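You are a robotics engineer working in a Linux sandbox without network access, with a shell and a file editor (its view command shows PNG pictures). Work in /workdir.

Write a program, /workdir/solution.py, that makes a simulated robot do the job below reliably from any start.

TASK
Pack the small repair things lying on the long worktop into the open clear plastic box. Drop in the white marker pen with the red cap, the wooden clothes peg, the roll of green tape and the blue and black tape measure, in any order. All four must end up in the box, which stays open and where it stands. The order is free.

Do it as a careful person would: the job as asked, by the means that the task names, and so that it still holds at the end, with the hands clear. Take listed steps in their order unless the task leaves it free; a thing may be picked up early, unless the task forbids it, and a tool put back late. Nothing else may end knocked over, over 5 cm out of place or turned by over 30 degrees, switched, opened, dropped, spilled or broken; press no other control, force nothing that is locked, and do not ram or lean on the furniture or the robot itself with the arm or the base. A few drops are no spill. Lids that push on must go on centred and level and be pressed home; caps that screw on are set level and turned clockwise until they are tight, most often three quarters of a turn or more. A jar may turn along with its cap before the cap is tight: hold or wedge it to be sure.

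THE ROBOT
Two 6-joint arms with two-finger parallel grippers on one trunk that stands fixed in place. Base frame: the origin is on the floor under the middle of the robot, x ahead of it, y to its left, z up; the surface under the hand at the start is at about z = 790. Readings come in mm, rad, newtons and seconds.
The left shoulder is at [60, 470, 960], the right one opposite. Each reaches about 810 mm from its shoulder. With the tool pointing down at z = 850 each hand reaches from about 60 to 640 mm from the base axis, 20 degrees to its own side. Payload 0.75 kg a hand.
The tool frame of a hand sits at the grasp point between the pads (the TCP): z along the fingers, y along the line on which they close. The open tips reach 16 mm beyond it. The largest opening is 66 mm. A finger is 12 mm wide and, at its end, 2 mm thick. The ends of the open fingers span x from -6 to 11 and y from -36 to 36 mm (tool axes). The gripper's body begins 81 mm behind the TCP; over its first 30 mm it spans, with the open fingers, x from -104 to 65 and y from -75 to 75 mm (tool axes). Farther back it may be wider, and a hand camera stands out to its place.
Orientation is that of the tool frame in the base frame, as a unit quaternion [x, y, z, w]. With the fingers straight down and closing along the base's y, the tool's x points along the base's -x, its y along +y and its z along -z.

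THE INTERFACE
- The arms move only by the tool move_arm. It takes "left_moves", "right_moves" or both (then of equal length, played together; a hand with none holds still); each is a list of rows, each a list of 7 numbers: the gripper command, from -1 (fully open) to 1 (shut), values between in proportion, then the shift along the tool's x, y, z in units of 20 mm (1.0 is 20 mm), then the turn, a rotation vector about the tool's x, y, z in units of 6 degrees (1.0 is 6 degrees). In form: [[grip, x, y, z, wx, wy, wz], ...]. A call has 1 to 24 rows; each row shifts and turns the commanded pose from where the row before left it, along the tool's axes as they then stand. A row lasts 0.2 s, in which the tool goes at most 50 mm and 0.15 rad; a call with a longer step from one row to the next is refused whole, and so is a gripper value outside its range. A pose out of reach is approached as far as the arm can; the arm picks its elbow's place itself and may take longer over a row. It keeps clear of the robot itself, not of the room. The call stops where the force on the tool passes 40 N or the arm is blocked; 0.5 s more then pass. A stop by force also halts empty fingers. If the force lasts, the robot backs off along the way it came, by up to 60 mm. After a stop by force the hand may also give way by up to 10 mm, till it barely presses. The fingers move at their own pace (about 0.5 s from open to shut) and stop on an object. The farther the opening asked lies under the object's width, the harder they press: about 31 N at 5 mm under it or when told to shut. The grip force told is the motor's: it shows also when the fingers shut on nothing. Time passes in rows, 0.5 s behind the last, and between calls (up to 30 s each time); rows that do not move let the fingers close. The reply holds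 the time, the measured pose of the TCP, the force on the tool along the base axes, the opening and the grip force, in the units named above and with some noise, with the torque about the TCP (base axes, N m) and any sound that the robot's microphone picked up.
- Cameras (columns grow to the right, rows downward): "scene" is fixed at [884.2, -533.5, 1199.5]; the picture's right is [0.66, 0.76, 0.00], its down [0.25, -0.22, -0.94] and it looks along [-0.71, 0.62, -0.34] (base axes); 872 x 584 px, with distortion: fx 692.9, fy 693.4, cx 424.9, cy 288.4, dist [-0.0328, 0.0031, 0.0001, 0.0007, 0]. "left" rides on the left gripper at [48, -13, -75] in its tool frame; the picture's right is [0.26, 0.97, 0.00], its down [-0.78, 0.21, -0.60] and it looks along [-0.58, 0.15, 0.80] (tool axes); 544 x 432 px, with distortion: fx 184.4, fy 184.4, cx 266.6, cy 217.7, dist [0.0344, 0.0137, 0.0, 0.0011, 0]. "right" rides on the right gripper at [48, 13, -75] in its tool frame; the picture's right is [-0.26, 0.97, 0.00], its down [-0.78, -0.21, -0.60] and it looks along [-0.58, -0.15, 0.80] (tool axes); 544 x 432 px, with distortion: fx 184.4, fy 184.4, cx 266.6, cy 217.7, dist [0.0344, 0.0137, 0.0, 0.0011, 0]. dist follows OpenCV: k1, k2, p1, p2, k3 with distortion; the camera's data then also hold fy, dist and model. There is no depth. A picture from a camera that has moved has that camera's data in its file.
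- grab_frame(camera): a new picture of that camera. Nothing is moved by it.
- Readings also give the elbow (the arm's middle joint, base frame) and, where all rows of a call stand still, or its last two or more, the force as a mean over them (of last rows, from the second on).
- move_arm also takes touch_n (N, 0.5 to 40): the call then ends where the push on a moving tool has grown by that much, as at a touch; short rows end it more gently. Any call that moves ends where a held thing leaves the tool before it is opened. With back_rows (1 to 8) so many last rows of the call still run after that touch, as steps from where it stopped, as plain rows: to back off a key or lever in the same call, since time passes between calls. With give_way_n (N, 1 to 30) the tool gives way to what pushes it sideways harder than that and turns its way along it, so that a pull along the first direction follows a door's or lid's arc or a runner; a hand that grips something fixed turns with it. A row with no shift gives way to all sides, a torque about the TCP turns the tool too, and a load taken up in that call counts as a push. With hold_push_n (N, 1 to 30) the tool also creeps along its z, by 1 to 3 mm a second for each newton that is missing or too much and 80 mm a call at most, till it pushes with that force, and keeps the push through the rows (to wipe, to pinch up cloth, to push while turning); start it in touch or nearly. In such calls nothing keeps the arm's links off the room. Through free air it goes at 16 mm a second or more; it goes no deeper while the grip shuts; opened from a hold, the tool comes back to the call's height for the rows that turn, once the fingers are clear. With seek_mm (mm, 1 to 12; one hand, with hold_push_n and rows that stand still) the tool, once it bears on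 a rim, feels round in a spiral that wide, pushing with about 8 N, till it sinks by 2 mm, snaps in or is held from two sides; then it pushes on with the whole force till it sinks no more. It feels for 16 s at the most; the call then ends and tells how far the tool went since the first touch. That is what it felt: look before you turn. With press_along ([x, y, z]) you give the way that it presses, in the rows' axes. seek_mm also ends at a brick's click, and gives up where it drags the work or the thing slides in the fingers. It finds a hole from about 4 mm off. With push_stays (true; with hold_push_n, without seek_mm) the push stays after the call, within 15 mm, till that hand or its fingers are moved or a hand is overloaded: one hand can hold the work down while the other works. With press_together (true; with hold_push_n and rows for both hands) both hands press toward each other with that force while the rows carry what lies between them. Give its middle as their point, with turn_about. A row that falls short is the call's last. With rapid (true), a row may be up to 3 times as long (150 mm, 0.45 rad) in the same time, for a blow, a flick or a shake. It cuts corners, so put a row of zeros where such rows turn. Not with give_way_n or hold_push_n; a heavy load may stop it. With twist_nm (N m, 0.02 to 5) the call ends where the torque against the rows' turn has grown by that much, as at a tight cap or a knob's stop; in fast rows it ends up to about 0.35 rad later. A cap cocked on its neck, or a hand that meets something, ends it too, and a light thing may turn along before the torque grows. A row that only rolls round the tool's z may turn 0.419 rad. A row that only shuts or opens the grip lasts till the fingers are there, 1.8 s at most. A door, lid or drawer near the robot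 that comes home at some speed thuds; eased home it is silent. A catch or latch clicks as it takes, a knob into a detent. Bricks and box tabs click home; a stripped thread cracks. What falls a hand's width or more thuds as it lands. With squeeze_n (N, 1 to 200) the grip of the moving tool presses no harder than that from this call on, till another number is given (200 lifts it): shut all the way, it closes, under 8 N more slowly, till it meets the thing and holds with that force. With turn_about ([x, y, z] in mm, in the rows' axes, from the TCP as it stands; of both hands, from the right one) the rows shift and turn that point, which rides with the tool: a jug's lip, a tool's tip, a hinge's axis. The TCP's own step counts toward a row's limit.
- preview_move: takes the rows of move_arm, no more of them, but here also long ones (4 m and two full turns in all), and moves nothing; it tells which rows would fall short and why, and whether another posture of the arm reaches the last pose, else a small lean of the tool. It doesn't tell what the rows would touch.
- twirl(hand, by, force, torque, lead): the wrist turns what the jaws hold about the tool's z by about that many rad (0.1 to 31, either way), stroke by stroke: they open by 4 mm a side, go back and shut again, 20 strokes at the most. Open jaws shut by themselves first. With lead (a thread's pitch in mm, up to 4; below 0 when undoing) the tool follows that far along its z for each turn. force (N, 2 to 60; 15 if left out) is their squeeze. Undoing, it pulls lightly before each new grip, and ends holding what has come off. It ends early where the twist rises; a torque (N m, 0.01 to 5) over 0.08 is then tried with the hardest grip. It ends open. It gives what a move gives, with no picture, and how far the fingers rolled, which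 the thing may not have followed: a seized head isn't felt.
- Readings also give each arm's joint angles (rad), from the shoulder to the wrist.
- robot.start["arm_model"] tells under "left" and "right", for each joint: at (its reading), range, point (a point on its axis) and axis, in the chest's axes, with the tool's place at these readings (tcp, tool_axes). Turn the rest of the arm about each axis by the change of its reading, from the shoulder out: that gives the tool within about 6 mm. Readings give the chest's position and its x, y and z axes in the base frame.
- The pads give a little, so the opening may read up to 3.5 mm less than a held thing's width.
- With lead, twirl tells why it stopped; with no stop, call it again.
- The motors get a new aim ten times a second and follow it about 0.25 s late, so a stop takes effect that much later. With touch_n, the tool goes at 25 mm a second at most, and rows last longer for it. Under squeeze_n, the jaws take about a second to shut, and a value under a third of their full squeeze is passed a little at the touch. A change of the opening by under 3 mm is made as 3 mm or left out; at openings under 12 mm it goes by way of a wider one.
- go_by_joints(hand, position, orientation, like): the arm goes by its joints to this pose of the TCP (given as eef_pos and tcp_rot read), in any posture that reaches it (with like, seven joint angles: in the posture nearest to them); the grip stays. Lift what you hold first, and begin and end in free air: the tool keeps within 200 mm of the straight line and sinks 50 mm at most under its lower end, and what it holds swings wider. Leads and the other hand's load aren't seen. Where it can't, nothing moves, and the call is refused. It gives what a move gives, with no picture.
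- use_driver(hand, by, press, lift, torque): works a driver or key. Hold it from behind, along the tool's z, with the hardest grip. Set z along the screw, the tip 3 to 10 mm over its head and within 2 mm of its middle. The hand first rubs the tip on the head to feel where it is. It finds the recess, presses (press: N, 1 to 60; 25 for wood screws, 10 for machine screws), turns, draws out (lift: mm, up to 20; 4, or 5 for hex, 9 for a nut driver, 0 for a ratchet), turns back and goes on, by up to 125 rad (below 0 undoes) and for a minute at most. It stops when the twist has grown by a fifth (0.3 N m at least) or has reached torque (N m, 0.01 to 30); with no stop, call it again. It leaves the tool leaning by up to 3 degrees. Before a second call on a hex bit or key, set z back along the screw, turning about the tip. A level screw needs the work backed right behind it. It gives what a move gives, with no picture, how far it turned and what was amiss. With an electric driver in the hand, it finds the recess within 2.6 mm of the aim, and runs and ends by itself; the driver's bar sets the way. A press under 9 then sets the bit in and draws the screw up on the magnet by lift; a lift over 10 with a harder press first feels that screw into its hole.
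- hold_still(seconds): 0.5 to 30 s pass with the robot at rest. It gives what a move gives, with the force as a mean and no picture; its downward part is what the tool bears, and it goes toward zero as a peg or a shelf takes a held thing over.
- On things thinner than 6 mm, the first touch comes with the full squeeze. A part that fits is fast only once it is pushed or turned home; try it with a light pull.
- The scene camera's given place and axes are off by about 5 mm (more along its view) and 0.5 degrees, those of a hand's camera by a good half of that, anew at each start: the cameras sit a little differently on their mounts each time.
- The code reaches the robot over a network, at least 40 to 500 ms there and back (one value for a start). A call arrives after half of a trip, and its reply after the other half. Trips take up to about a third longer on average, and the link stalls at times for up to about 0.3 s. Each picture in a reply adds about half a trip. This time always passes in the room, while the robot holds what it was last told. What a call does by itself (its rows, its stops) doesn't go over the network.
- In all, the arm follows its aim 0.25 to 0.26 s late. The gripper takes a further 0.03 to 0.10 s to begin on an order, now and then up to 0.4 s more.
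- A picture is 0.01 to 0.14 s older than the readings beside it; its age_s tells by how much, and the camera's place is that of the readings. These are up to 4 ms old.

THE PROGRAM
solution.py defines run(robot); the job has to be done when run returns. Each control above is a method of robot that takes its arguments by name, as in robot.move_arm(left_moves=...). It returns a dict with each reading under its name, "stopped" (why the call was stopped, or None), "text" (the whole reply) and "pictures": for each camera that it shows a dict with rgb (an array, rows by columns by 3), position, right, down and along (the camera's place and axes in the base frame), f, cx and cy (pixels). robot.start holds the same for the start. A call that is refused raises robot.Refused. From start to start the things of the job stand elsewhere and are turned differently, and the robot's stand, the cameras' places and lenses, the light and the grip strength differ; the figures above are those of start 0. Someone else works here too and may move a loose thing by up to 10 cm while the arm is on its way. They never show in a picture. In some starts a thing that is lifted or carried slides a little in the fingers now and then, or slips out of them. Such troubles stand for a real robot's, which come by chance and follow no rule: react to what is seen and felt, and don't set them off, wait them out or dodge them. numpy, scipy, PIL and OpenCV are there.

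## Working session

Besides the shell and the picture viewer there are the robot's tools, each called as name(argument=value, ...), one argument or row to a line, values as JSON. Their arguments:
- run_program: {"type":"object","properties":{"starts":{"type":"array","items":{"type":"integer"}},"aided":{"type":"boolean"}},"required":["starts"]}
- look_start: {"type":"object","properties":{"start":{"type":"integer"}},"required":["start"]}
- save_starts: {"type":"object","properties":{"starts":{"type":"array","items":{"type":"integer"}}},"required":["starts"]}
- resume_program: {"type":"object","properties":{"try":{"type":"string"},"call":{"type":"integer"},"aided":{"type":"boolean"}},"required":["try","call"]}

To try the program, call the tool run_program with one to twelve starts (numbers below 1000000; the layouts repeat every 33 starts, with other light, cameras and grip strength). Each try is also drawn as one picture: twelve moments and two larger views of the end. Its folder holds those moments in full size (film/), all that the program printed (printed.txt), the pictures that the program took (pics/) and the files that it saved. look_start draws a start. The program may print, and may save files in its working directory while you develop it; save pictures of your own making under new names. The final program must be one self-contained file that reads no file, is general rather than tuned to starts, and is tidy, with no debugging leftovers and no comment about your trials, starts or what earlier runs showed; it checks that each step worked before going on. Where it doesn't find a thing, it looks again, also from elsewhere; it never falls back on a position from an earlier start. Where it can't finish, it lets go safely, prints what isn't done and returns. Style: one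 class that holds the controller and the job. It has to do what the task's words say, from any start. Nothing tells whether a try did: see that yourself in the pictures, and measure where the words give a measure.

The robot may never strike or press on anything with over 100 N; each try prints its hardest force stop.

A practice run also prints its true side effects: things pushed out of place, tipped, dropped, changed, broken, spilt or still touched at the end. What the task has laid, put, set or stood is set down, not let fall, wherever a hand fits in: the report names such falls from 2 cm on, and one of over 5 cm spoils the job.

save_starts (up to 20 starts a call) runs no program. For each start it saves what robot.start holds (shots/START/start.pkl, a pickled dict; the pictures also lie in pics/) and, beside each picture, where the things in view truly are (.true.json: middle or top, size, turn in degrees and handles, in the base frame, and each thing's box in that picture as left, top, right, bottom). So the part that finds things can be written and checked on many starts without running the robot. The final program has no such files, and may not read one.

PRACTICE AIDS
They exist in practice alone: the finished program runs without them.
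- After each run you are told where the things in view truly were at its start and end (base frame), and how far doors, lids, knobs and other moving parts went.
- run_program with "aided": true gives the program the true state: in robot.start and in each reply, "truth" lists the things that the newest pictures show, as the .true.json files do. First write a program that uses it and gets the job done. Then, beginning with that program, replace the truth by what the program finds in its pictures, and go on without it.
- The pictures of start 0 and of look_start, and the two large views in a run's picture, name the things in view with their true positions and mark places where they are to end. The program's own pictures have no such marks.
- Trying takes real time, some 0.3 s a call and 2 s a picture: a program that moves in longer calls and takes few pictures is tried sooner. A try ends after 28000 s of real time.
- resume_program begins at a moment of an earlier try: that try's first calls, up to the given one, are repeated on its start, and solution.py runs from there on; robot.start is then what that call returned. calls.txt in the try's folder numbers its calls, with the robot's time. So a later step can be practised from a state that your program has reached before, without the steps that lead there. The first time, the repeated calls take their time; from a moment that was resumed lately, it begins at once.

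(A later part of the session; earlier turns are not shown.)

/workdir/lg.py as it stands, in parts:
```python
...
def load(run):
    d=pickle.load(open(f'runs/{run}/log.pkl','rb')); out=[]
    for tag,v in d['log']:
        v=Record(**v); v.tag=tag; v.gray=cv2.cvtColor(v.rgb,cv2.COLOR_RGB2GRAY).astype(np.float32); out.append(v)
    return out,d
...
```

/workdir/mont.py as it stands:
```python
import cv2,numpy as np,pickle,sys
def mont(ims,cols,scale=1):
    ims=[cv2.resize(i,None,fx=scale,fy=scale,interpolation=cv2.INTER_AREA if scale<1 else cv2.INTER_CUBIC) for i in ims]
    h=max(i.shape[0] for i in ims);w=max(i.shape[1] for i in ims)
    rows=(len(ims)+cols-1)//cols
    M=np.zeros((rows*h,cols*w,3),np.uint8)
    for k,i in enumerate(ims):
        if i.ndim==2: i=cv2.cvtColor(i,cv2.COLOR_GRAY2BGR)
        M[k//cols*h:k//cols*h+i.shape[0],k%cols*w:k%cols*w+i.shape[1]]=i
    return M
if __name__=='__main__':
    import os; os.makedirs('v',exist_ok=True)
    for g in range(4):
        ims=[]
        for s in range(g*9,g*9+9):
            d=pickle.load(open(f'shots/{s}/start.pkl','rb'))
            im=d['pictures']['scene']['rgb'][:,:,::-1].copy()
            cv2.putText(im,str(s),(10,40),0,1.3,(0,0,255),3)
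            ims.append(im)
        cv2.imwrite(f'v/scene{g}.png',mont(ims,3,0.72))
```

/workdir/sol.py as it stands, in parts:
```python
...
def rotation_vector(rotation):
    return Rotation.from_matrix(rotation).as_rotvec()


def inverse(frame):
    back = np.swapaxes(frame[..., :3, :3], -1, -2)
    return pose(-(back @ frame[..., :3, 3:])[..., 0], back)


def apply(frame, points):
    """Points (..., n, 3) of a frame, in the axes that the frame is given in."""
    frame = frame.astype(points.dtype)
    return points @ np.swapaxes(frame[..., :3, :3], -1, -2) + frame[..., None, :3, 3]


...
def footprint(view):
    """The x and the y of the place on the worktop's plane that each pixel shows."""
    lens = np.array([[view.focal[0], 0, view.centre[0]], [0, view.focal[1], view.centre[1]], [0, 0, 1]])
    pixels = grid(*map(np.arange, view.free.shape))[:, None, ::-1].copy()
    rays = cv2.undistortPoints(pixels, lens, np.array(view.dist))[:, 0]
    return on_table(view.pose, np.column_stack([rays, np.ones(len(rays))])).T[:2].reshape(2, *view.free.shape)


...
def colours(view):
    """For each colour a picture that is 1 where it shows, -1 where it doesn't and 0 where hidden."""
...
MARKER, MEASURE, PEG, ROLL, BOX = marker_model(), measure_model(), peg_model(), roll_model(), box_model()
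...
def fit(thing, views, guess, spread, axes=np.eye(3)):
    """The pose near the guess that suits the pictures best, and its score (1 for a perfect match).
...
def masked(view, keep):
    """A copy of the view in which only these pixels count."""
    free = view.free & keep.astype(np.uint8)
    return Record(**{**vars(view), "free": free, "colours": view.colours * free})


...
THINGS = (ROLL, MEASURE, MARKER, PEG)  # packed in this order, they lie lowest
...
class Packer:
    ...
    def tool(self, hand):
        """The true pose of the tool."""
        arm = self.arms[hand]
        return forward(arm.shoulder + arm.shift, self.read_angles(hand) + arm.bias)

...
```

```bash
cd /workdir; sed -n '20,34p;44,78p;92,121p;157,163p' /tmp/t.txt | cut -c1-190
```

```text
  hold score 0.95 in tool [  4.2 -23.8  14. ] d [ 0.2  0.1 -0.4] [-0. -1. -0.] room (526.8 -48.7 892.6 y-133 p10 r0) truth [524.0, -49.0, 893.0] y119.0 t5
  [73 112s] move r [511. -30. 890.] err [-3.7 -1.7 -5.2] F [-9. -8.  2.] w 13.0 lag [-2 -1 17] way [-1  1  1] play [ 1 16  5]
  [75 114s] move r [511. -30. 890.] err [-2.2 -0.6  2.3] F [-22. -20.  -3.] w 13.0 lag [-3  1 12] way [-1  1 -1] play [ 1 16  3]
  look #19 r  [-0.   0.3  0.1] z 892.3
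  hold score 0.95 in tool [  4.1 -23.7  13.8] d [-0.1  0.1 -0.2] [1. 0. 0.] room (525.9 -47.5 877.9 y-133 p9 r1) truth [523.0, -48.0, 878.0] y120.0 t5
  lower [-36.   0.  20.] [261. -11.  -1.] cost 20
  [78 118s] move r [510. -32. 840.] err [-1.2 -0.1 -7.4] F [-1.  0.  2.] w 12.8 lag [-2 -9 16] way [-1  1  1] play [ 1 16  3]
  [80 120s] move r [510. -32. 840.] err [ 0.1  0.5 -0.5] F [14. 13. -6.] w 12.8 lag [ -3 -41   8] way [-1 -1 -1] play [ 1 16  3]
  look #20 r  [ 0.  -0.4  0. ] z 839.4
  hold score 0.81 in tool [  3.5 -24.1  14.1] d [-0.6 -0.4  0.3] [-0.  0.  0.] room (529.0 -46.9 825.2 y-128 p10 r1) truth [525.0, -48.0, 825.0] y124.0 t6
  [83 123s] move r [509. -32. 824.] err [ 0.7 -0.2  1.8] F [8. 8. 3.] w 12.8 lag [-3 -5 12] way [-1  1  1] play [ 1 16  3]
LET_GO [83 123s]
  [86 127s] move r [506. -36. 857.] err [1.  0.3 0.9] F [20. 19. -4.] w 21.0 lag [ -2 -42  17] way [-1 -1  1] play [ 1 16  3]
  [88 129s] move r [507. -36. 896.] err [-1.  -0.8 -1.6] F [ 2.  2. -8.] w 21.0 lag [ -1 -43   7] way [-1 -1 -1] play [ 1 16  4]
INSPECT_BOX [88 129s]
  look #26 l  [ 0.2 -0.1  0.2] z 874.0
  note tape measure (328.8 18.1 823.0 y48 p0 r0) score 0.72  truth [326.0, 16.0, 823.0] y-134.0 t1
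  [115 171s] move l [325.  13. 846.] err [ 0.9  1.4 -0.8] F [ 1. -1.  4.] w 58.0 lag [-2  9  1] way [-1  1  1] play [ 2 15  3]
  look #27 l  [-0.5  0.7  0.4] z 924.0
  hold score 0.76 in tool [ 3.2  0.  23. ] d [-0.  -0.   0.4] [ 0. -3.  0.] room (327.2 20.4 901.4 y48 p-3 r1) truth [325.0, 18.0, 902.0] y-134.0 t1
PUT_IN [119 175s]
  hold score 0.66 in tool [ 3.3  0.  21. ] d [ 0.1  0.  -2. ] [0. 0. 0.] room (466.9 -5.5 911.7 y-30 p-2 r1) truth [465.0, -8.0, 911.0] y147.0 t1
  look #29 l  [ 0.2 -0.6  0.1] z 915.7
  hold score 0.65 in tool [ 2.9  0.  21.7] d [-0.4  0.   0.7] [0. 1. 0.] room (469.0 -8.0 894.4 y-30 p-1 r0) truth [466.0, -10.0, 894.0] y148.0 t1
  lower [34. -4. 38.] [179.  -2.   2.] cost 13
  [129 191s] move l [464.  -7. 865.] err [ 1.  -1.1  4.1] F [ 1. -2.  3.] w 31.9 lag [-4 -2 15] way [-1  1  1] play [ 2 20  3]
   TRUTHJUMP [130] food box [495.0, -31.0, 820.0] -> [494.0, -29.0, 820.0]
  [131 193s] move l [464.  -7. 865.] err [-0.   0.3  0.2] F [ 2. -3.  3.] w 31.9 lag [-4  0 12] way [-1  1  1] play [ 2 20  3]
  look #30 l  [ 0.6 -0.5  0.3] z 865.6
  hold score 0.61 in tool [-3.9  0.  28.2] d [-6.7 -0.   6.5] [ -0. -15.   0.] room (476.9 -13.6 840.9 y-30 p-17 r2) truth [467.0, -12.0, 844.0] y148.0 t2
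   TRUTHJUMP [133] food box [494.0, -29.0, 820.0] -> [469.0, -3.0, 820.0]
   TRUTHJUMP [133] insulating tape [522.0, -47.0, 803.0] -> [497.0, -22.0, 803.0]
  [134 197s] move l [462.  -7. 855.] err [-16.6  20.3   0.2] F [-3.  5.  2.] w 31.7 lag [ 3  1 14] way [ 1  1 -1] play [ 2 20  3]
   TRUTHJUMP [135] food box [469.0, -3.0, 820.0] -> [462.0, 4.0, 820.0]
  hold score 0.59 in tool [ 1.3  0.  22.5] d [ 5.2  0.  -5.7] [0. 6. 0.] room (461.0 0.6 924.2 y-28 p-5 r-5) truth [458.0, -1.0, 925.0] y150.0 t4
  note box (465.4 5.8 790.0 y149 p0 r0) score 0.46  truth [462.0, 4.0, 820.0] y-31.0 t0
  hold score 0.62 in tool [ 2.3  0.  22. ] d [ 1.  -0.  -0.5] [0. 7. 0.] room (439.6 27.1 915.0 y-33 p5 r-1) truth [437.0, 25.0, 915.0] y146.0 t6
  look #33 l  [ 0.5 -0.7  0.2] z 917.0
  hold score 0.65 in tool [ 2.3  0.  21.9] d [-0.   0.  -0.1] [-0.  0. -0.] room (439.1 28.5 895.5 y-33 p-1 r-1) truth [436.0, 26.0, 896.0] y146.0 t1
  lower [33. -5. 38.] [180.   1.   2.] cost 11
   TRUTHJUMP [146] food box [462.0, 4.0, 820.0] -> [461.0, 6.0, 820.0]
  [147 214s] move l [436.  28. 865.] err [-0.5 -0.3 -1. ] F [-11.  14.  -0.] w 31.7 lag [ -3   6 -12] way [-1  1 -1] play [ 2 25  6]
  look #34 l  [-0.2  0.1 -0.3] z 864.1
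  hold score 0.70 in tool [ 2.9  0.  21.5] d [ 0.6 -0.  -0.4] [  0. -15.   0.] room (438.3 27.0 842.7 y-31 p-15 r2) truth [436.0, 24.0, 843.0] y149.0 t2
   TRUTHJUMP [149] food box [461.0, 6.0, 820.0] -> [458.0, 10.0, 820.0]
  [150 218s] move l [441.  25. 849.] err [-1.8  2.4  8.3] F [-7.  8.  4.] w 31.5 lag [ 1 13 13] way [ 1  1 -1] play [ 2 25  6]
LET_GO [150 218s]
  [153 221s] move l [437.  29. 884.] err [-6.1  8.6 -7.8] F [ 13. -17.  -5.] w 39.7 lag [ -1 -41  13] way [ 1 -1  1] play [ 2 26  3]
  [155 224s] move l [431.  38. 896.] err [-2.2  2.7 -0.5] F [ 4. -4. -6.] w 39.7 lag [  0 -45  14] way [ 1 -1 -1] play [ 2 26  3]
INSPECT_BOX [155 224s]
  look #41 l  [0.2 0.7 0.9] z 905.1
  hold score 0.53 in tool [26.5 -0.2 10. ] d [-0.5  0.   0.2] [-0. -1.  0.] room (324.6 191.6 894.8 y-124 p1 r1) truth [319.0, 190.0, 895.0] y-124.0 t0
PUT_IN [186 272s]
  look #42 l  [-0.1  2.6 -1.9] z 918.3
  hold score 0.58 in tool [26.2 -0.2 14.7] d [-0.3  0.   4.7] [ 0. -3.  0.] room (458.1 -6.8 897.1 y153 p20 r17) truth [455.0, -5.0, 902.0] y152.0 t23
  look #43 l  [ 0.3 -0.1  0.8] z 907.7
  hold score 0.57 in tool [26.1 -0.2 15.2] d [-0.2  0.   0.6] [-0. -1. -0.] room (451.3 -5.0 887.0 y151 p18 r17) truth [448.0, -3.0, 892.0] y150.0 t22
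  lower [-6. 21. 35.] [183. -22. -19.] cost 45
  [196 288s] move l [474. -15. 863.] err [-3.  -4.2  7.1] F [ 4. -6. 10.] w 15.5 lag [ 6 17  1] way [1 1 1] play [ 2 19  4]
  [198 290s] move l [474. -15. 863.] err [-1.9 -4.5  7.4] F [-19.  16.   7.] w 15.5 lag [ 8 17 17] way [ 1  1 -1] play [ 2 19  3]
  look #44 l  [ 0.4 -0.4 -0.4] z 870.2
  hold score 0.36 in tool [17.6 -0.2 21.3] d [-8.5 -0.   6. ] [ 0. 12.  0.] room (460.2 -21.0 845.7 y144 p11 r18) truth [450.0, -9.0, 861.0] y142.0 t7
   TRUTHJUMP [200] food box [459.0, 11.0, 820.0] -> [459.0, 17.0, 820.0]
  [201 294s] move l [463.  -4. 851.] err [ 1.3 -3.8 16.7] F [ 14. -16.   8.] w 15.5 lag [ 0  4 24] way [-1 -1  1] play [ 2 19  3]
  look #45 l  [-0.7  0.5 -0.3] z 920.6
  hold score 0.25 in tool [17.6 -0.2 21.3] d [0. 0. 0.] [0. 0. 0.] room (453.5 -7.4 896.6 y150 p6 r14) truth [445.0, 3.0, 920.0] y143.0 t21
  note box (468.5 13.2 790.0 y142 p0 r0) score 0.14  truth [457.0, 18.0, 820.0] y-37.0 t0
  look #46 l  [-0.1  0.   0.6] z 921.6
  hold score 0.24 in tool [17.6 -0.2 21.3] d [0. 0. 0.] [0. 0. 0.] room (459.8 -4.9 896.7 y146 p8 r10) truth [451.0, 5.0, 920.0] y141.0 t21
  look #47 l  [ 0.3 -0.6 -0.2] z 895.7
  hold score 0.26 in tool [17.6 -0.2 21.3] d [0. 0. 0.] [0. 0. 0.] room (458.2 -7.6 870.7 y146 p8 r10) truth [449.0, 2.0, 894.0] y141.0 t21
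  lower [-4. 22. 42.] [183.  -8. -10.] cost 42
  [216 313s] move l [470.  -8. 873.] err [-2.2  0.7 -0.8] F [ 2. -4.  5.] w 15.3 lag [ 4 12 -1] way [1 1 1] play [ 2 17  4]
  look #48 l  [ 0.4 -0.5  0.1] z 872.4
  hold score 0.24 in tool [17.6 -0.2 21.3] d [0. 0. 0.] [0. 0. 0.] room (456.7 -6.2 847.5 y146 p8 r10) truth [448.0, 4.0, 871.0] y141.0 t21
  [219 316s] move l [470.  -8. 857.] err [ 1.7 -0.3  4.4] F [-1.  2.  7.] w 15.3 lag [ 1  6 19] way [1 1 1] play [ 2 17  4]
LET_GO [219 316s]
  [222 320s] move l [470.  -1. 889.] err [-0.7  0.2 -9.4] F [ 20. -22.  -2.] w 23.3 lag [  1 -40  13] way [ 1 -1  1] play [ 2 21  4]
  [224 322s] move l [470.  -1. 896.] err [-0.1  1.1 -0.6] F [-0.  1. -8.] w 23.3 lag [  1 -38   1] way [ 1 -1 -1] play [ 2 21  5]
INSPECT_BOX [224 322s]
  note clothes peg (499.7 8.8 824.6 y-61 p12 r0) score 0.56 IN (-36.9 -16.9 34.6 y158 p12 r0) truth [497.0, 7.0, 825.0] y-61.0 t11
TOUR [291 420s]
TAKE_STOCK [327 470s]
  note box (460.1 18.6 790.0 y142 p0 r0) score 0.55  truth [458.0, 17.0, 820.0] y-38.0 t0
  note clothes peg (515.4 -35.9 795.0 y-171 p0 r0) score 0.40  truth [497.0, 7.0, 825.0] y-61.0 t11
CHOOSE clothes peg (5.1 0.2 14.8 y-0 p13 r179) cost 208 right 
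PRINT Looking again: there is no safe way to get the clothes peg into the box.
```

```bash
cd /workdir; cat q1.py; cat lg.py; python q1.py 014_start4 27 29 30 34 43 44
```

```text
from lg import *
import sys
vs,d=load(sys.argv[1])
ims=[]
for k in map(int,sys.argv[2:]):
    im=vs[k].rgb[:,:,::-1].copy(); cv2.putText(im,str(k),(5,20),0,0.7,(0,255,255),2); ims.append(im)
while len(ims)%3: ims.append(ims[0]*0)
cv2.imwrite('v/a.png',np.vstack([np.hstack(ims[i:i+3]) for i in range(0,len(ims),3)]))
import pickle,numpy as np,cv2
from sol import *
from mont import mont
def load(run):
    d=pickle.load(open(f'runs/{run}/log.pkl','rb')); out=[]
    for tag,v in d['log']:
        v=Record(**v); v.tag=tag; v.gray=cv2.cvtColor(v.rgb,cv2.COLOR_RGB2GRAY).astype(np.float32); out.append(v)
    return out,d
def overlay(v,T,F,shade=None,half=70,k=2.5,col=(0,255,255)):
    c=project(v,apply(inverse(v.pose),F[None,:3,3]))[0]
    px=project(v,apply(inverse(v.pose)@F,T.skin))
    half=max(half,np.abs(px-c).max()*1.15); half=min(half,200); k=175/half
    M=np.array([[k,0,175-k*c[0]],[0,k,175-k*c[1]]],np.float32)
    src=v.rgb[:,:,::-1] if shade is None else cv2.cvtColor((v.colours[shade]*127+128).astype(np.uint8),cv2.COLOR_GRAY2BGR)
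    im=cv2.warpAffine(np.ascontiguousarray(src),M,(350,350),flags=cv2.INTER_CUBIC)
    for q in px*k+M[:,2]: cv2.circle(im,(int(q[0]),int(q[1])),1,col if shade is None else (0,0,255),-1)
    return im
```

View /workdir/v/a.png

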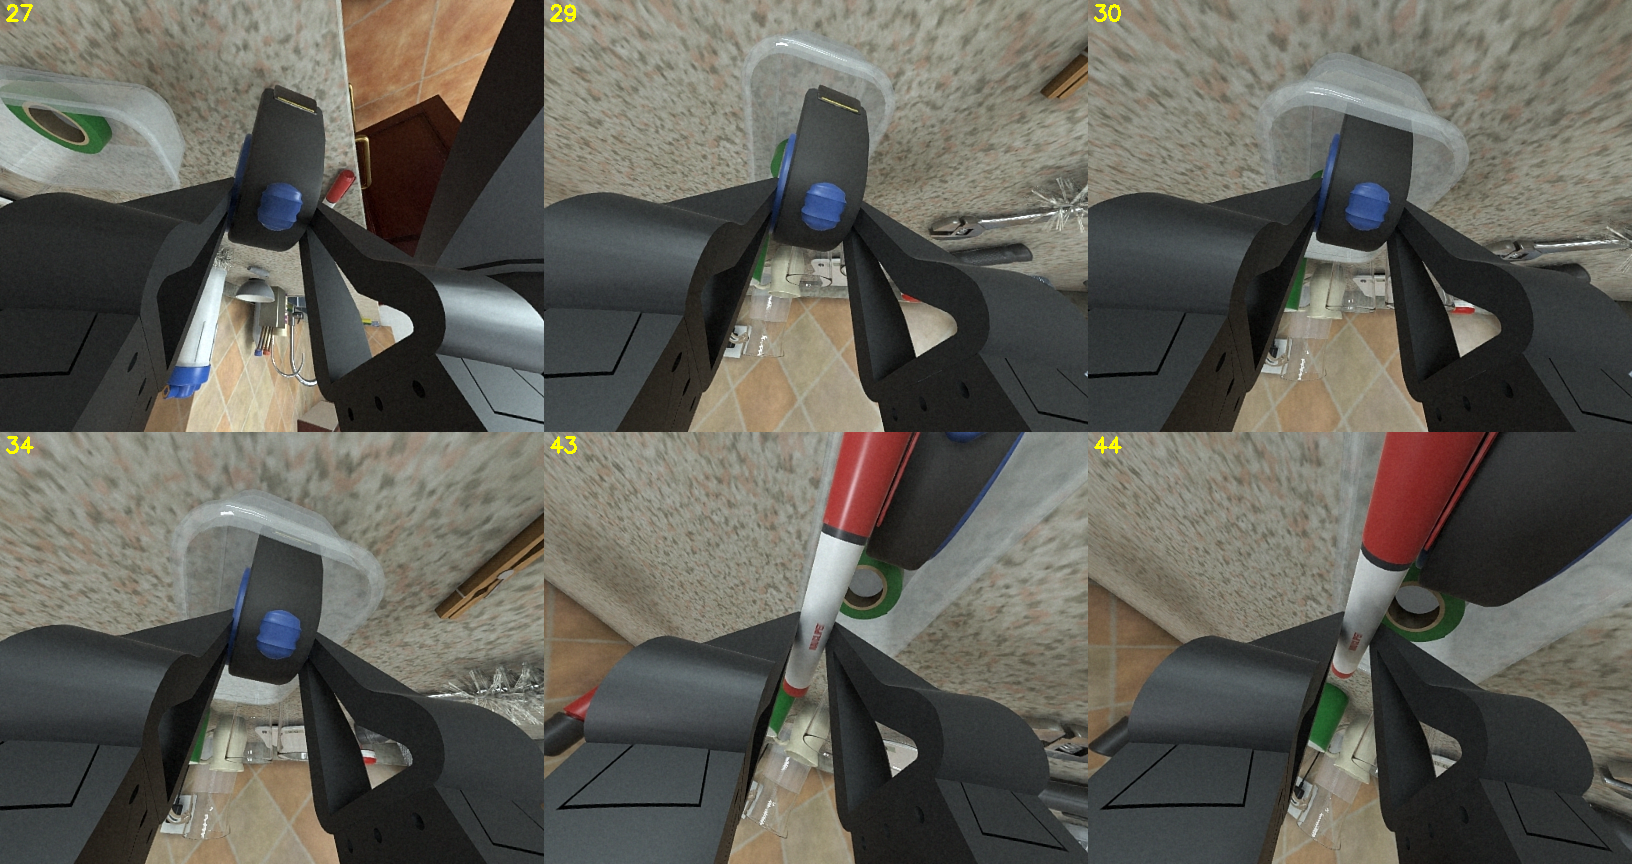

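```bash
cd /workdir; cat > h1.py <<'EOF'
from lg import *
import sys
N={'marker pen':'marker pen','tape measure':'tape measure','clothes peg':'clothes peg','roll of tape':'insulating tape'}
TH={t.name:t for t in THINGS}
for run in sys.argv[1:]:
    vs,d=load(run); prev=None; print(run)
    for k,v in enumerate(vs):
        h=getattr(v,'held',None)
        if not h: prev=None; continue
        name,grip=h; thing=TH[name]
        t=v.truth.get(N[name])
        if prev is None: g0=grip; p0=None
        prev=name
        F=v.tool@inverse(g0); low=apply(F,thing.skin)[:,2].min()-790
        if low<62: continue
        v.colours=colours(v); m=masked(v,footprint(v)[0]>d['front']+3)
        spread=(4,1,3,.04,.04,0) if thing is ROLL else (4,0,3,0,.06,0)
        G,sc=fit(thing,[m],F,spread,v.tool[:3,:3]); _,s0=fit(thing,[m],F,np.zeros(6))
        D=inverse(v.tool)@G; D0=inverse(g0)
        e=np.array(t['centre'])-F[:3,3]
        if p0 is None: p0=e
        print('  %3d %-13s s0 %.2f s %.2f gain %.2f'%(k,name,s0,sc,sc-s0),'d',(D-D0)[:3,3].round(0),np.degrees(rotation_vector(D[:3,:3]@g0[:3,:3])).round(0),'true',(v.tool[:3,:3].T@(e-p0)).round(0),'ez %.0f'%e[2],'tilt',t['tilt'],'%.0f'%np.degrees(np.arccos(F[2,2])))
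EOF
python h1.py 014_start1 014_start4 011_start3 011_start5 011_start6 2>&1 | cut -c1-140
```

```text
014_start1
   17 roll of tape  s0 0.79 s 0.95 gain 0.16 d [-1.  0. -1.] [ 1. -7. -0.] true [0. 0. 0.] ez 2 tilt 3 0
   18 roll of tape  s0 0.80 s 0.92 gain 0.13 d [-1. -0. -0.] [-2. -5.  0.] true [1. 0. 1.] ez 1 tilt 4 6
   19 roll of tape  s0 0.81 s 0.93 gain 0.12 d [-1. -0.  0.] [-2. -5. -0.] true [1. 0. 1.] ez 1 tilt 6 9
   27 tape measure  s0 0.48 s 0.53 gain 0.05 d [ 3.  0. -3.] [0. 1. 0.] true [0. 0. 0.] ez 0 tilt 1 0
   28 tape measure  s0 0.67 s 0.69 gain 0.02 d [ 4.  0. -3.] [-0. -1.  0.] true [ 2.  4. -1.] ez 1 tilt 4 4
   29 tape measure  s0 0.67 s 0.72 gain 0.05 d [ 2.  0. -2.] [0. 2. 0.] true [ 2.  3. -0.] ez 0 tilt 2 3
   37 marker pen    s0 0.43 s 0.45 gain 0.02 d [-1. -0. -0.] [-0. -2. -0.] true [0. 0. 0.] ez -1 tilt 0 0
   38 marker pen    s0 0.51 s 0.52 gain 0.01 d [ 1.  0. -1.] [ 0. -2.  0.] true [-1.  3. -1.] ez 1 tilt 18 18
   39 marker pen    s0 0.51 s 0.51 gain 0.01 d [ 1. -0. -0.] [-0. -1. -0.] true [-1.  3. -0.] ez 1 tilt 19 19
   47 clothes peg   s0 0.48 s 0.59 gain 0.12 d [-1.  0. -1.] [ 0.  6. -0.] true [0. 0. 0.] ez 1 tilt 1 0
   48 clothes peg   s0 0.51 s 0.57 gain 0.06 d [-0. -0.  0.] [-0.  4. -0.] true [-1.  1.  0.] ez 0 tilt 8 8
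   49 clothes peg   s0 0.51 s 0.56 gain 0.05 d [-1.  0. -1.] [-0.  3.  0.] true [-1.  1. -0.] ez 1 tilt 7 7
   50 clothes peg   s0 0.52 s 0.57 gain 0.05 d [-1. -0. -1.] [0. 2. 0.] true [-1.  0.  0.] ez 0 tilt 8 8
014_start4
   17 roll of tape  s0 0.88 s 0.95 gain 0.07 d [-0. -0. -0.] [ 1. -4. -0.] true [0. 0. 0.] ez -0 tilt 1 0
   18 roll of tape  s0 0.88 s 0.95 gain 0.07 d [ 0. -0. -1.] [ 0. -4.  0.] true [-0.  2. -1.] ez 1 tilt 5 5
   19 roll of tape  s0 0.88 s 0.95 gain 0.07 d [ 0. -0. -1.] [ 1. -4.  0.] true [-0.  2. -1.] ez 1 tilt 5 5
   27 tape measure  s0 0.74 s 0.76 gain 0.02 d [ 0. -0.  0.] [-0. -3. -0.] true [0. 0. 0.] ez 0 tilt 1 1
   28 tape measure  s0 0.64 s 0.66 gain 0.02 d [ 0. -0. -2.] [ 0. -2.  0.] true [ 0. -0. -1.] ez 1 tilt 1 1
   29 tape measure  s0 0.63 s 0.64 gain 0.01 d [ 0. -0. -1.] [ 0. -3.  0.] true [ 1. -0. -1.] ez 1 tilt 1 0
   31 tape measure  s0 0.57 s 0.61 gain 0.04 d [-2. -0.  0.] [-0. -0. -0.] true [-1.  0. -1.] ez 1 tilt 4 6
   32 tape measure  s0 0.59 s 0.62 gain 0.03 d [-1. -0.  0.] [ 0. -3.  0.] true [-0. -0. -0.] ez 1 tilt 6 9
   33 tape measure  s0 0.60 s 0.67 gain 0.07 d [ 0. -0. -1.] [-0. -6. -0.] true [-0. -1. -1.] ez 1 tilt 1 3
   41 marker pen    s0 0.52 s 0.53 gain 0.01 d [-0.  0.  0.] [-0. -1.  0.] true [0. 0. 0.] ez 0 tilt 0 1
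   42 marker pen    s0 0.57 s 0.58 gain 0.02 d [-1. -0.  5.] [ 0. -3. -0.] true [-3.  2. -1.] ez 1 tilt 23 23
   43 marker pen    s0 0.54 s 0.57 gain 0.03 d [-1.  0.  5.] [-0. -4.  0.] true [-2.  2. -0.] ez 0 tilt 22 22
   45 marker pen    s0 0.02 s 0.10 gain 0.08 d [-5.  0.  9.] [ 0.  7. -0.] true [ -7.   1. -15.] ez 15 tilt 21 20
   46 marker pen    s0 -0.02 s 0.08 gain 0.09 d [-7.  0.  7.] [-0. 10. -0.] true [ -8.   2. -14.] ez 15 tilt 21 20
   47 marker pen    s0 0.01 s 0.23 gain 0.22 d [-24.   0.   4.] [ 0.  2. -0.] true [ -8.   1. -14.] ez 15 tilt 21 19
   55 clothes peg   s0 0.56 s 0.59 gain 0.04 d [ 0. -0.  1.] [0. 1. 0.] true [0. 0. 0.] ez -1 tilt 0 0
   56 clothes peg   s0 0.48 s 0.53 gain 0.06 d [ 1. -0.  1.] [-0.  2. -0.] true [-1.  1. -0.] ez 0 tilt 14 14
   57 clothes peg   s0 0.50 s 0.53 gain 0.03 d [ 1. -0.  1.] [-0.  2.  0.] true [-1.  1. -0.] ez 0 tilt 14 14
011_start3
   14 marker pen    s0 -0.00 s -0.00 gain 0.00 d [0. 0. 0.] [-0.  0.  0.] true [0. 0. 0.] ez 0 tilt 1 0
   15 marker pen    s0 -0.00 s -0.00 gain 0.00 d [-0. -0.  0.] [ 0. -0.  0.] true [-0.  2. -1.] ez 1 tilt 12 12
   24 tape measure  s0 -0.00 s -0.00 gain 0.00 d [-0.  0. -0.] [-0. -0.  0.] true [0. 0. 0.] ez -2 tilt 1 1
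   25 tape measure  s0 -0.00 s -0.00 gain 0.00 d [-0. -0. -0.] [0. 0. 0.] true [6. 3. 4.] ez -5 tilt 1 1
   26 tape measure  s0 -0.00 s -0.00 gain 0.00 d [ 0. -0. -0.] [ 0.  0. -0.] true [6. 3. 3.] ez -6 tilt 3 1
   34 roll of tape  s0 -0.00 s -0.00 gain 0.00 d [ 0. -0.  0.] [0. 0. 0.] true [0. 0. 0.] ez -1 tilt 1 0
   35 roll of tape  s0 -0.00 s -0.00 gain 0.00 d [ 0.  0. -0.] [-0. -0.  0.] true [-0. -1.  1.] ez -3 tilt 34 34
   44 clothes peg   s0 -0.00 s -0.00 gain 0.00 d [ 0.  0. -0.] [-0.  0.  0.] true [0. 0. 0.] ez 1 tilt 1 1
   45 clothes peg   s0 -0.00 s -0.00 gain 0.00 d [ 0.  0. -0.] [-0. -0.  0.] true [ 0.  2. -0.] ez 1 tilt 12 12
011_start5
   14 marker pen    s0 -0.00 s -0.00 gain 0.00 d [-0.  0.  0.] [0. 0. 0.] true [0. 0. 0.] ez 1 tilt 0 0
   15 marker pen    s0 -0.00 s -0.00 gain 0.00 d [ 0.  0. -0.] [-0.  0.  0.] true [ 2. -2.  0.] ez 0 tilt 13 13
   16 marker pen    s0 0.21 s 0.31 gain 0.10 d [-0.  0. -6.] [ 0. -0.  0.] true [ 2. -2.  0.] ez 1 tilt 12 12
   24 tape measure  s0 -0.00 s -0.00 gain 0.00 d [ 0. -0. -0.] [0. 0. 0.] true [0. 0. 0.] ez 2 tilt 1 1
   25 tape measure  s0 -0.00 s -0.00 gain 0.00 d [ 0. -0. -0.] [-0. -0.  0.] true [-3. -2. -1.] ez 2 tilt 5 5
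   34 roll of tape  s0 -0.00 s -0.00 gain 0.00 d [ 0.  0. -0.] [-0. -0. -0.] true [0. 0. 0.] ez -0 tilt 1 1
   35 roll of tape  s0 -0.00 s -0.00 gain 0.00 d [-0. -0. -0.] [ 0. -0. -0.] true [-1. -1.  1.] ez -1 tilt 5 5
   43 roll of tape  s0 -0.00 s -0.00 gain 0.00 d [-0.  0.  0.] [-0. -0.  0.] true [0. 0. 0.] ez 3 tilt 0 1
   44 roll of tape  s0 -0.00 s -0.00 gain 0.00 d [-0. -0.  0.] [ 0. -0. -0.] true [-1.  0.  1.] ez 2 tilt 9 10
   45 roll of tape  s0 -0.00 s -0.00 gain 0.00 d [ 0. -0. -0.] [ 0. -0. -0.] true [-1.  0.  1.] ez 2 tilt 9 10
   47 roll of tape  s0 -0.00 s -0.00 gain 0.00 d [-0. -0.  0.] [-0.  0.  0.] true [-1.  1. -1.] ez 3 tilt 8 10
   48 roll of tape  s0 -0.00 s -0.00 gain 0.00 d [0. 0. 0.] [ 0. -0.  0.] true [-1.  1. -0.] ez 3 tilt 10 12
   50 roll of tape  s0 -0.00 s -0.00 gain 0.00 d [-0. -0.  0.] [-0.  0.  0.] true [-1.  1.  0.] ez 2 tilt 9 10
   51 roll of tape  s0 -0.00 s -0.00 gain 0.00 d [-0.  0.  0.] [ 0. -0. -0.] true [-1.  1.  0.] ez 2 tilt 9 11
   53 roll of tape  s0 -0.00 s -0.00 gain 0.00 d [-0.  0.  0.] [-0.  0.  0.] true [-0.  1. -1.] ez 4 tilt 10 7
   56 roll of tape  s0 -0.00 s -0.00 gain 0.00 d [ 0. -0.  0.] [ 0. -0.  0.] true [ 0.  0. -1.] ez 3 tilt 9 2
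   64 roll of tape  s0 -0.00 s -0.00 gain 0.00 d [-0.  0. -0.] [-0. -0.  0.] true [0. 0. 0.] ez 2 tilt 1 1
   65 roll of tape  s0 -0.00 s -0.00 gain 0.00 d [-0.  0. -0.] [ 0.  0. -0.] true [ 2. -0. -0.] ez 2 tilt 5 5
   68 roll of tape  s0 -0.00 s -0.00 gain 0.00 d [-0. -0.  0.] [-0.  0. -0.] true [ 2. -0. -1.] ez 3 tilt 9 6
   69 roll of tape  s0 -0.00 s -0.00 gain 0.00 d [0. 0. 0.] [ 0. -0. -0.] true [ 3.  0. -1.] ez 3 tilt 9 7
   71 roll of tape  s0 -0.00 s -0.00 gain 0.00 d [-0.  0.  0.] [ 0.  0. -0.] true [ 2.  0. -1.] ez 3 tilt 9 6
   80 clothes peg   s0 -0.00 s -0.00 gain 0.00 d [0. 0. 0.] [-0. -0. -0.] true [0. 0. 0.] ez 1 tilt 0 0
   81 clothes peg   s0 -0.00 s -0.00 gain 0.00 d [0. 0. 0.] [-0.  0. -0.] true [ 1.  0. -0.] ez 2 tilt 8 7
   82 clothes peg   s0 -0.00 s -0.00 gain 0.00 d [-0. -0.  0.] [-0. -0. -0.] true [ 1. -0. -0.] ez 2 tilt 6 6
   83 clothes peg   s0 -0.00 s -0.00 gain 0.00 d [-0.  0.  0.] [ 0.  0. -0.] true [ 1.  0. -0.] ez 2 tilt 6 6
   90 clothes peg   s0 -0.00 s -0.00 gain 0.00 d [0. 0. 0.] [ 0.  0. -0.] true [0. 0. 0.] ez -1 tilt 3 7
   91 clothes peg   s0 -0.00 s -0.00 gain 0.00 d [-0.  0.  0.] [-0.  0. -0.] true [1. 0. 1.] ez -2 tilt 16 13
   93 clothes peg   s0 -0.00 s -0.00 gain 0.00 d [ 0.  0. -0.] [-0.  0.  0.] true [1. 1. 0.] ez -1 tilt 16 13
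011_start6
   27 marker pen    s0 -0.00 s -0.00 gain 0.00 d [0. 0. 0.] [-0. -0.  0.] true [0. 0. 0.] ez 1 tilt 1 0
   28 marker pen    s0 -0.00 s -0.00 gain 0.00 d [0. 0. 0.] [ 0. -0.  0.] true [ 0.  0. -0.] ez 1 tilt 5 4
   36 marker pen    s0 -0.00 s -0.00 gain 0.00 d [ 0. -0.  0.] [ 0.  0. -0.] true [0. 0. 0.] ez -2 tilt 3 1
   37 marker pen    s0 -0.00 s -0.00 gain 0.00 d [ 0. -0. -0.] [ 0. -0. -0.] true [-1.  1.  1.] ez -3 tilt 7 7
   38 marker pen    s0 -0.00 s -0.00 gain 0.00 d [-0. -0. -0.] [-0.  0.  0.] true [-0.  1.  1.] ez -2 tilt 6 6
   46 tape measure  s0 -0.00 s -0.00 gain 0.00 d [ 0.  0. -0.] [-0.  0. -0.] true [0. 0. 0.] ez -6 tilt 1 1
   47 tape measure  s0 -0.00 s -0.00 gain 0.00 d [ 0.  0. -0.] [-0. -0. -0.] true [1. 2. 3.] ez -9 tilt 6 6
   48 tape measure  s0 -0.00 s -0.00 gain 0.00 d [ 0.  0. -0.] [ 0.  0. -0.] true [2. 2. 2.] ez -9 tilt 4 4
   56 roll of tape  s0 -0.00 s -0.00 gain 0.00 d [-0.  0. -0.] [-0.  0. -0.] true [0. 0. 0.] ez -0 tilt 1 1
   57 roll of tape  s0 -0.00 s -0.00 gain 0.00 d [-0.  0. -0.] [ 0. -0. -0.] true [ 1. -1.  1.] ez -1 tilt 15 15
   58 roll of tape  s0 -0.00 s -0.00 gain 0.00 d [-0. -0. -0.] [-0. -0.  0.] true [ 0. -1.  1.] ez -1 tilt 13 13
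   60 roll of tape  s0 -0.00 s -0.00 gain 0.00 d [-0.  0. -0.] [ 0. -0. -0.] true [ 1. -2. -2.] ez 2 tilt 17 14
   61 roll of tape  s0 -0.00 s -0.00 gain 0.00 d [-0.  0. -0.] [-0.  0. -0.] true [ 0. -2. -2.] ez 1 tilt 15 13
   63 roll of tape  s0 -0.00 s -0.00 gain 0.00 d [-0.  0.  0.] [-0.  0. -0.] true [ 0. -2. -2.] ez 2 tilt 17 11
   64 roll of tape  s0 -0.00 s -0.00 gain 0.00 d [ 0.  0. -0.] [ 0.  0. -0.] true [ 1. -2. -2.] ez 2 tilt 20 14
   66 roll of tape  s0 -0.00 s -0.00 gain 0.00 d [-0.  0.  0.] [0. 0. 0.] true [-0. -1. -3.] ez 3 tilt 22 11
   67 roll of tape  s0 -0.00 s -0.00 gain 0.00 d [-0.  0. -0.] [-0.  0. -0.] true [ 0. -2. -3.] ez 2 tilt 22 13
   69 roll of tape  s0 -0.00 s -0.00 gain 0.00 d [-0.  0.  0.] [ 0.  0. -0.] true [ 2.  0. -3.] ez 3 tilt 9 6
   77 roll of tape  s0 -0.00 s -0.00 gain 0.00 d [ 0. -0.  0.] [-0. -0.  0.] true [0. 0. 0.] ez 2 tilt 1 1
   78 roll of tape  s0 -0.00 s -0.00 gain 0.00 d [ 0. -0.  0.] [-0. -0. -0.] true [1. 0. 0.] ez 2 tilt 26 27
   79 roll of tape  s0 -0.00 s -0.00 gain 0.00 d [ 0. -0.  0.] [0. 0. 0.] true [ 1.  0. -0.] ez 2 tilt 25 26
   87 clothes peg   s0 -0.00 s -0.00 gain 0.00 d [-0.  0.  0.] [-0.  0. -0.] true [0. 0. 0.] ez -0 tilt 1 1
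   88 clothes peg   s0 -0.00 s -0.00 gain 0.00 d [-0.  0.  0.] [-0. -0.  0.] true [-2.  1.  0.] ez -0 tilt 14 13
   89 clothes peg   s0 -0.00 s -0.00 gain 0.00 d [-0. -0. -0.] [-0.  0. -0.] true [-1.  0.  1.] ez -1 tilt 13 13
   90 clothes peg   s0 -0.00 s -0.00 gain 0.00 d [-0.  0.  0.] [0. 0. 0.] true [-1.  0.  1.] ez -1 tilt 12 12
   97 clothes peg   s0 -0.00 s -0.00 gain 0.00 d [ 0.  0. -0.] [ 0.  0. -0.] true [0. 0. 0.] ez -1 tilt 25 25
   98 clothes peg   s0 -0.00 s -0.00 gain 0.00 d [ 0. -0. -0.] [ 0. -0. -0.] true [-1.  0.  1.] ez -2 tilt 14 14
   99 clothes peg   s0 -0.00 s -0.00 gain 0.00 d [-0.  0. -0.] [-0.  0.  0.] true [-1.  1.  0.] ez -2 tilt 11 11
  100 clothes peg   s0 -0.00 s -0.00 gain 0.00 d [0. 0. 0.] [-0. -0.  0.] true [-1.  0.  0.] ez -2 tilt 12 11
```

```bash
cd /workdir; python - <<'EOF'
import json,glob
f=sorted(glob.glob('shots/1/*scene*true.json')+glob.glob('pics/*true.json')+glob.glob('shots/*/pics/*scene*true.json'))[:1]
print(f)
d=json.load(open(f[0]))
for t in (d if isinstance(d,list) else d.get('things',d)):
    if any(k in t['name'] for k in('tape','marker','peg','box')): print(t)
EOF
grep -v "TRUTHJUMP.*\(tumbler\|mug\)" runs/014_start1/trace.txt | grep "CHOOSE\|lower\|IN (\|JUMP" | cut -c1-170
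```

```text
['shots/0/pics/000_scene.true.json']
{'name': 'marker pen', 'centre': [385.0, 296.0, 799.0], 'size': [135.0, 20.0, 18.0], 'yaw': 156.0, 'tilt': 0, 'foot_top_z': [790.0, 808.0], 'box': [608, 312, 671, 358]}
{'name': 'food box', 'centre': [499.0, 17.0, 820.0], 'size': [162.0, 90.0, 61.0], 'yaw': 5.0, 'tilt': 0, 'foot_top_z': [790.0, 851.0], 'box': [510, 359, 670, 475]}
{'name': 'clothes peg', 'centre': [473.0, 126.0, 795.0], 'size': [72.0, 12.0, 10.0], 'yaw': 45.0, 'tilt': 0, 'foot_top_z': [790.0, 800.0], 'box': [591, 389, 653, 402]}
{'name': 'insulating tape', 'centre': [409.0, -220.0, 799.0], 'size': [62.0, 62.0, 19.0], 'yaw': 147.0, 'tilt': 0, 'foot_top_z': [790.0, 809.0], 'box': [324, 456, 390, 511]}
{'name': 'tape measure', 'centre': [362.0, -58.0, 823.0], 'size': [72.0, 32.0, 67.0], 'yaw': 29.0, 'tilt': 1, 'foot_top_z': [790.0, 857.0], 'box': [414, 359, 481, 426]}
CHOOSE roll of tape (-23.5 0.2 14.6 y-91 p24 r180) cost 34 left 
  lower [-37.  -0.  14.] [247.   0.   0.] cost 10
  note roll of tape (484.2 24.5 804.5 y85 p4 r-1) score 0.78 IN (-37.1 -2.1 14.5 y-8 p4 r-1) truth [485.0, 21.0, 803.0] y-169.0 t0
CHOOSE tape measure (-2.4 0.0 16.5 y-0 p1 r180) cost 8 left 
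  lower [31.  4. 38.] [180.  -0.  -2.] cost 8
   TRUTHJUMP [134] food box [481.0, 59.0, 820.0] -> [479.0, 61.0, 820.0]
  note roll of tape (482.8 26.8 804.8 y88 p3 r-1) score 0.71 IN (-37.1 -1.8 14.8 y-8 p3 r-1) truth [484.0, 24.0, 803.0] y-167.0 t0
  note tape measure (472.9 92.6 829.2 y96 p-7 r-3) score 0.64 IN (29.4 1.8 39.2 y1 p-7 r-3) truth [473.0, 90.0, 827.0] y-83.0 t1
CHOOSE marker pen (-31.8 -0.2 10.6 y0 p1 r-179) cost 57 left 
  lower [ -5. -22.  48.] [174.  -2.  20.] cost 52
   TRUTHJUMP [186] food box [479.0, 60.0, 820.0] -> [481.0, 59.0, 820.0]
  note tape measure (472.3 89.3 828.7 y92 p-9 r-2) score 0.63 IN (28.1 5.0 38.7 y-4 p-9 r-2) truth [473.0, 88.0, 827.0] y-88.0 t1
  note marker pen (498.3 58.6 839.5 y88 p1 r0) score 0.51 IN (-4.9 -18.0 49.5 y-7 p1 r0) truth [499.0, 56.0, 840.0] y90.0 t20
CHOOSE clothes peg (-8.8 0.0 14.1 y-0 p2 r180) cost 55 left 
  lower [  1. -23.  67.] [185.  -2.   6.] cost 63
  note tape measure (472.4 89.2 828.7 y92 p-10 r-3) score 0.62 IN (27.9 5.1 38.7 y-3 p-10 r-3) truth [473.0, 88.0, 827.0] y-88.0 t1
  note marker pen (498.2 58.6 839.1 y89 p1 r0) score 0.53 IN (-4.9 -17.7 49.1 y-6 p1 r-0) truth [499.0, 56.0, 839.0] y90.0 t19
  note clothes peg (516.9 54.5 830.4 y-77 p38 r-0) score 0.57 IN (-10.6 -36.0 40.4 y-173 p38 r0) truth [513.0, 50.0, 835.0] y93.0 t98
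```

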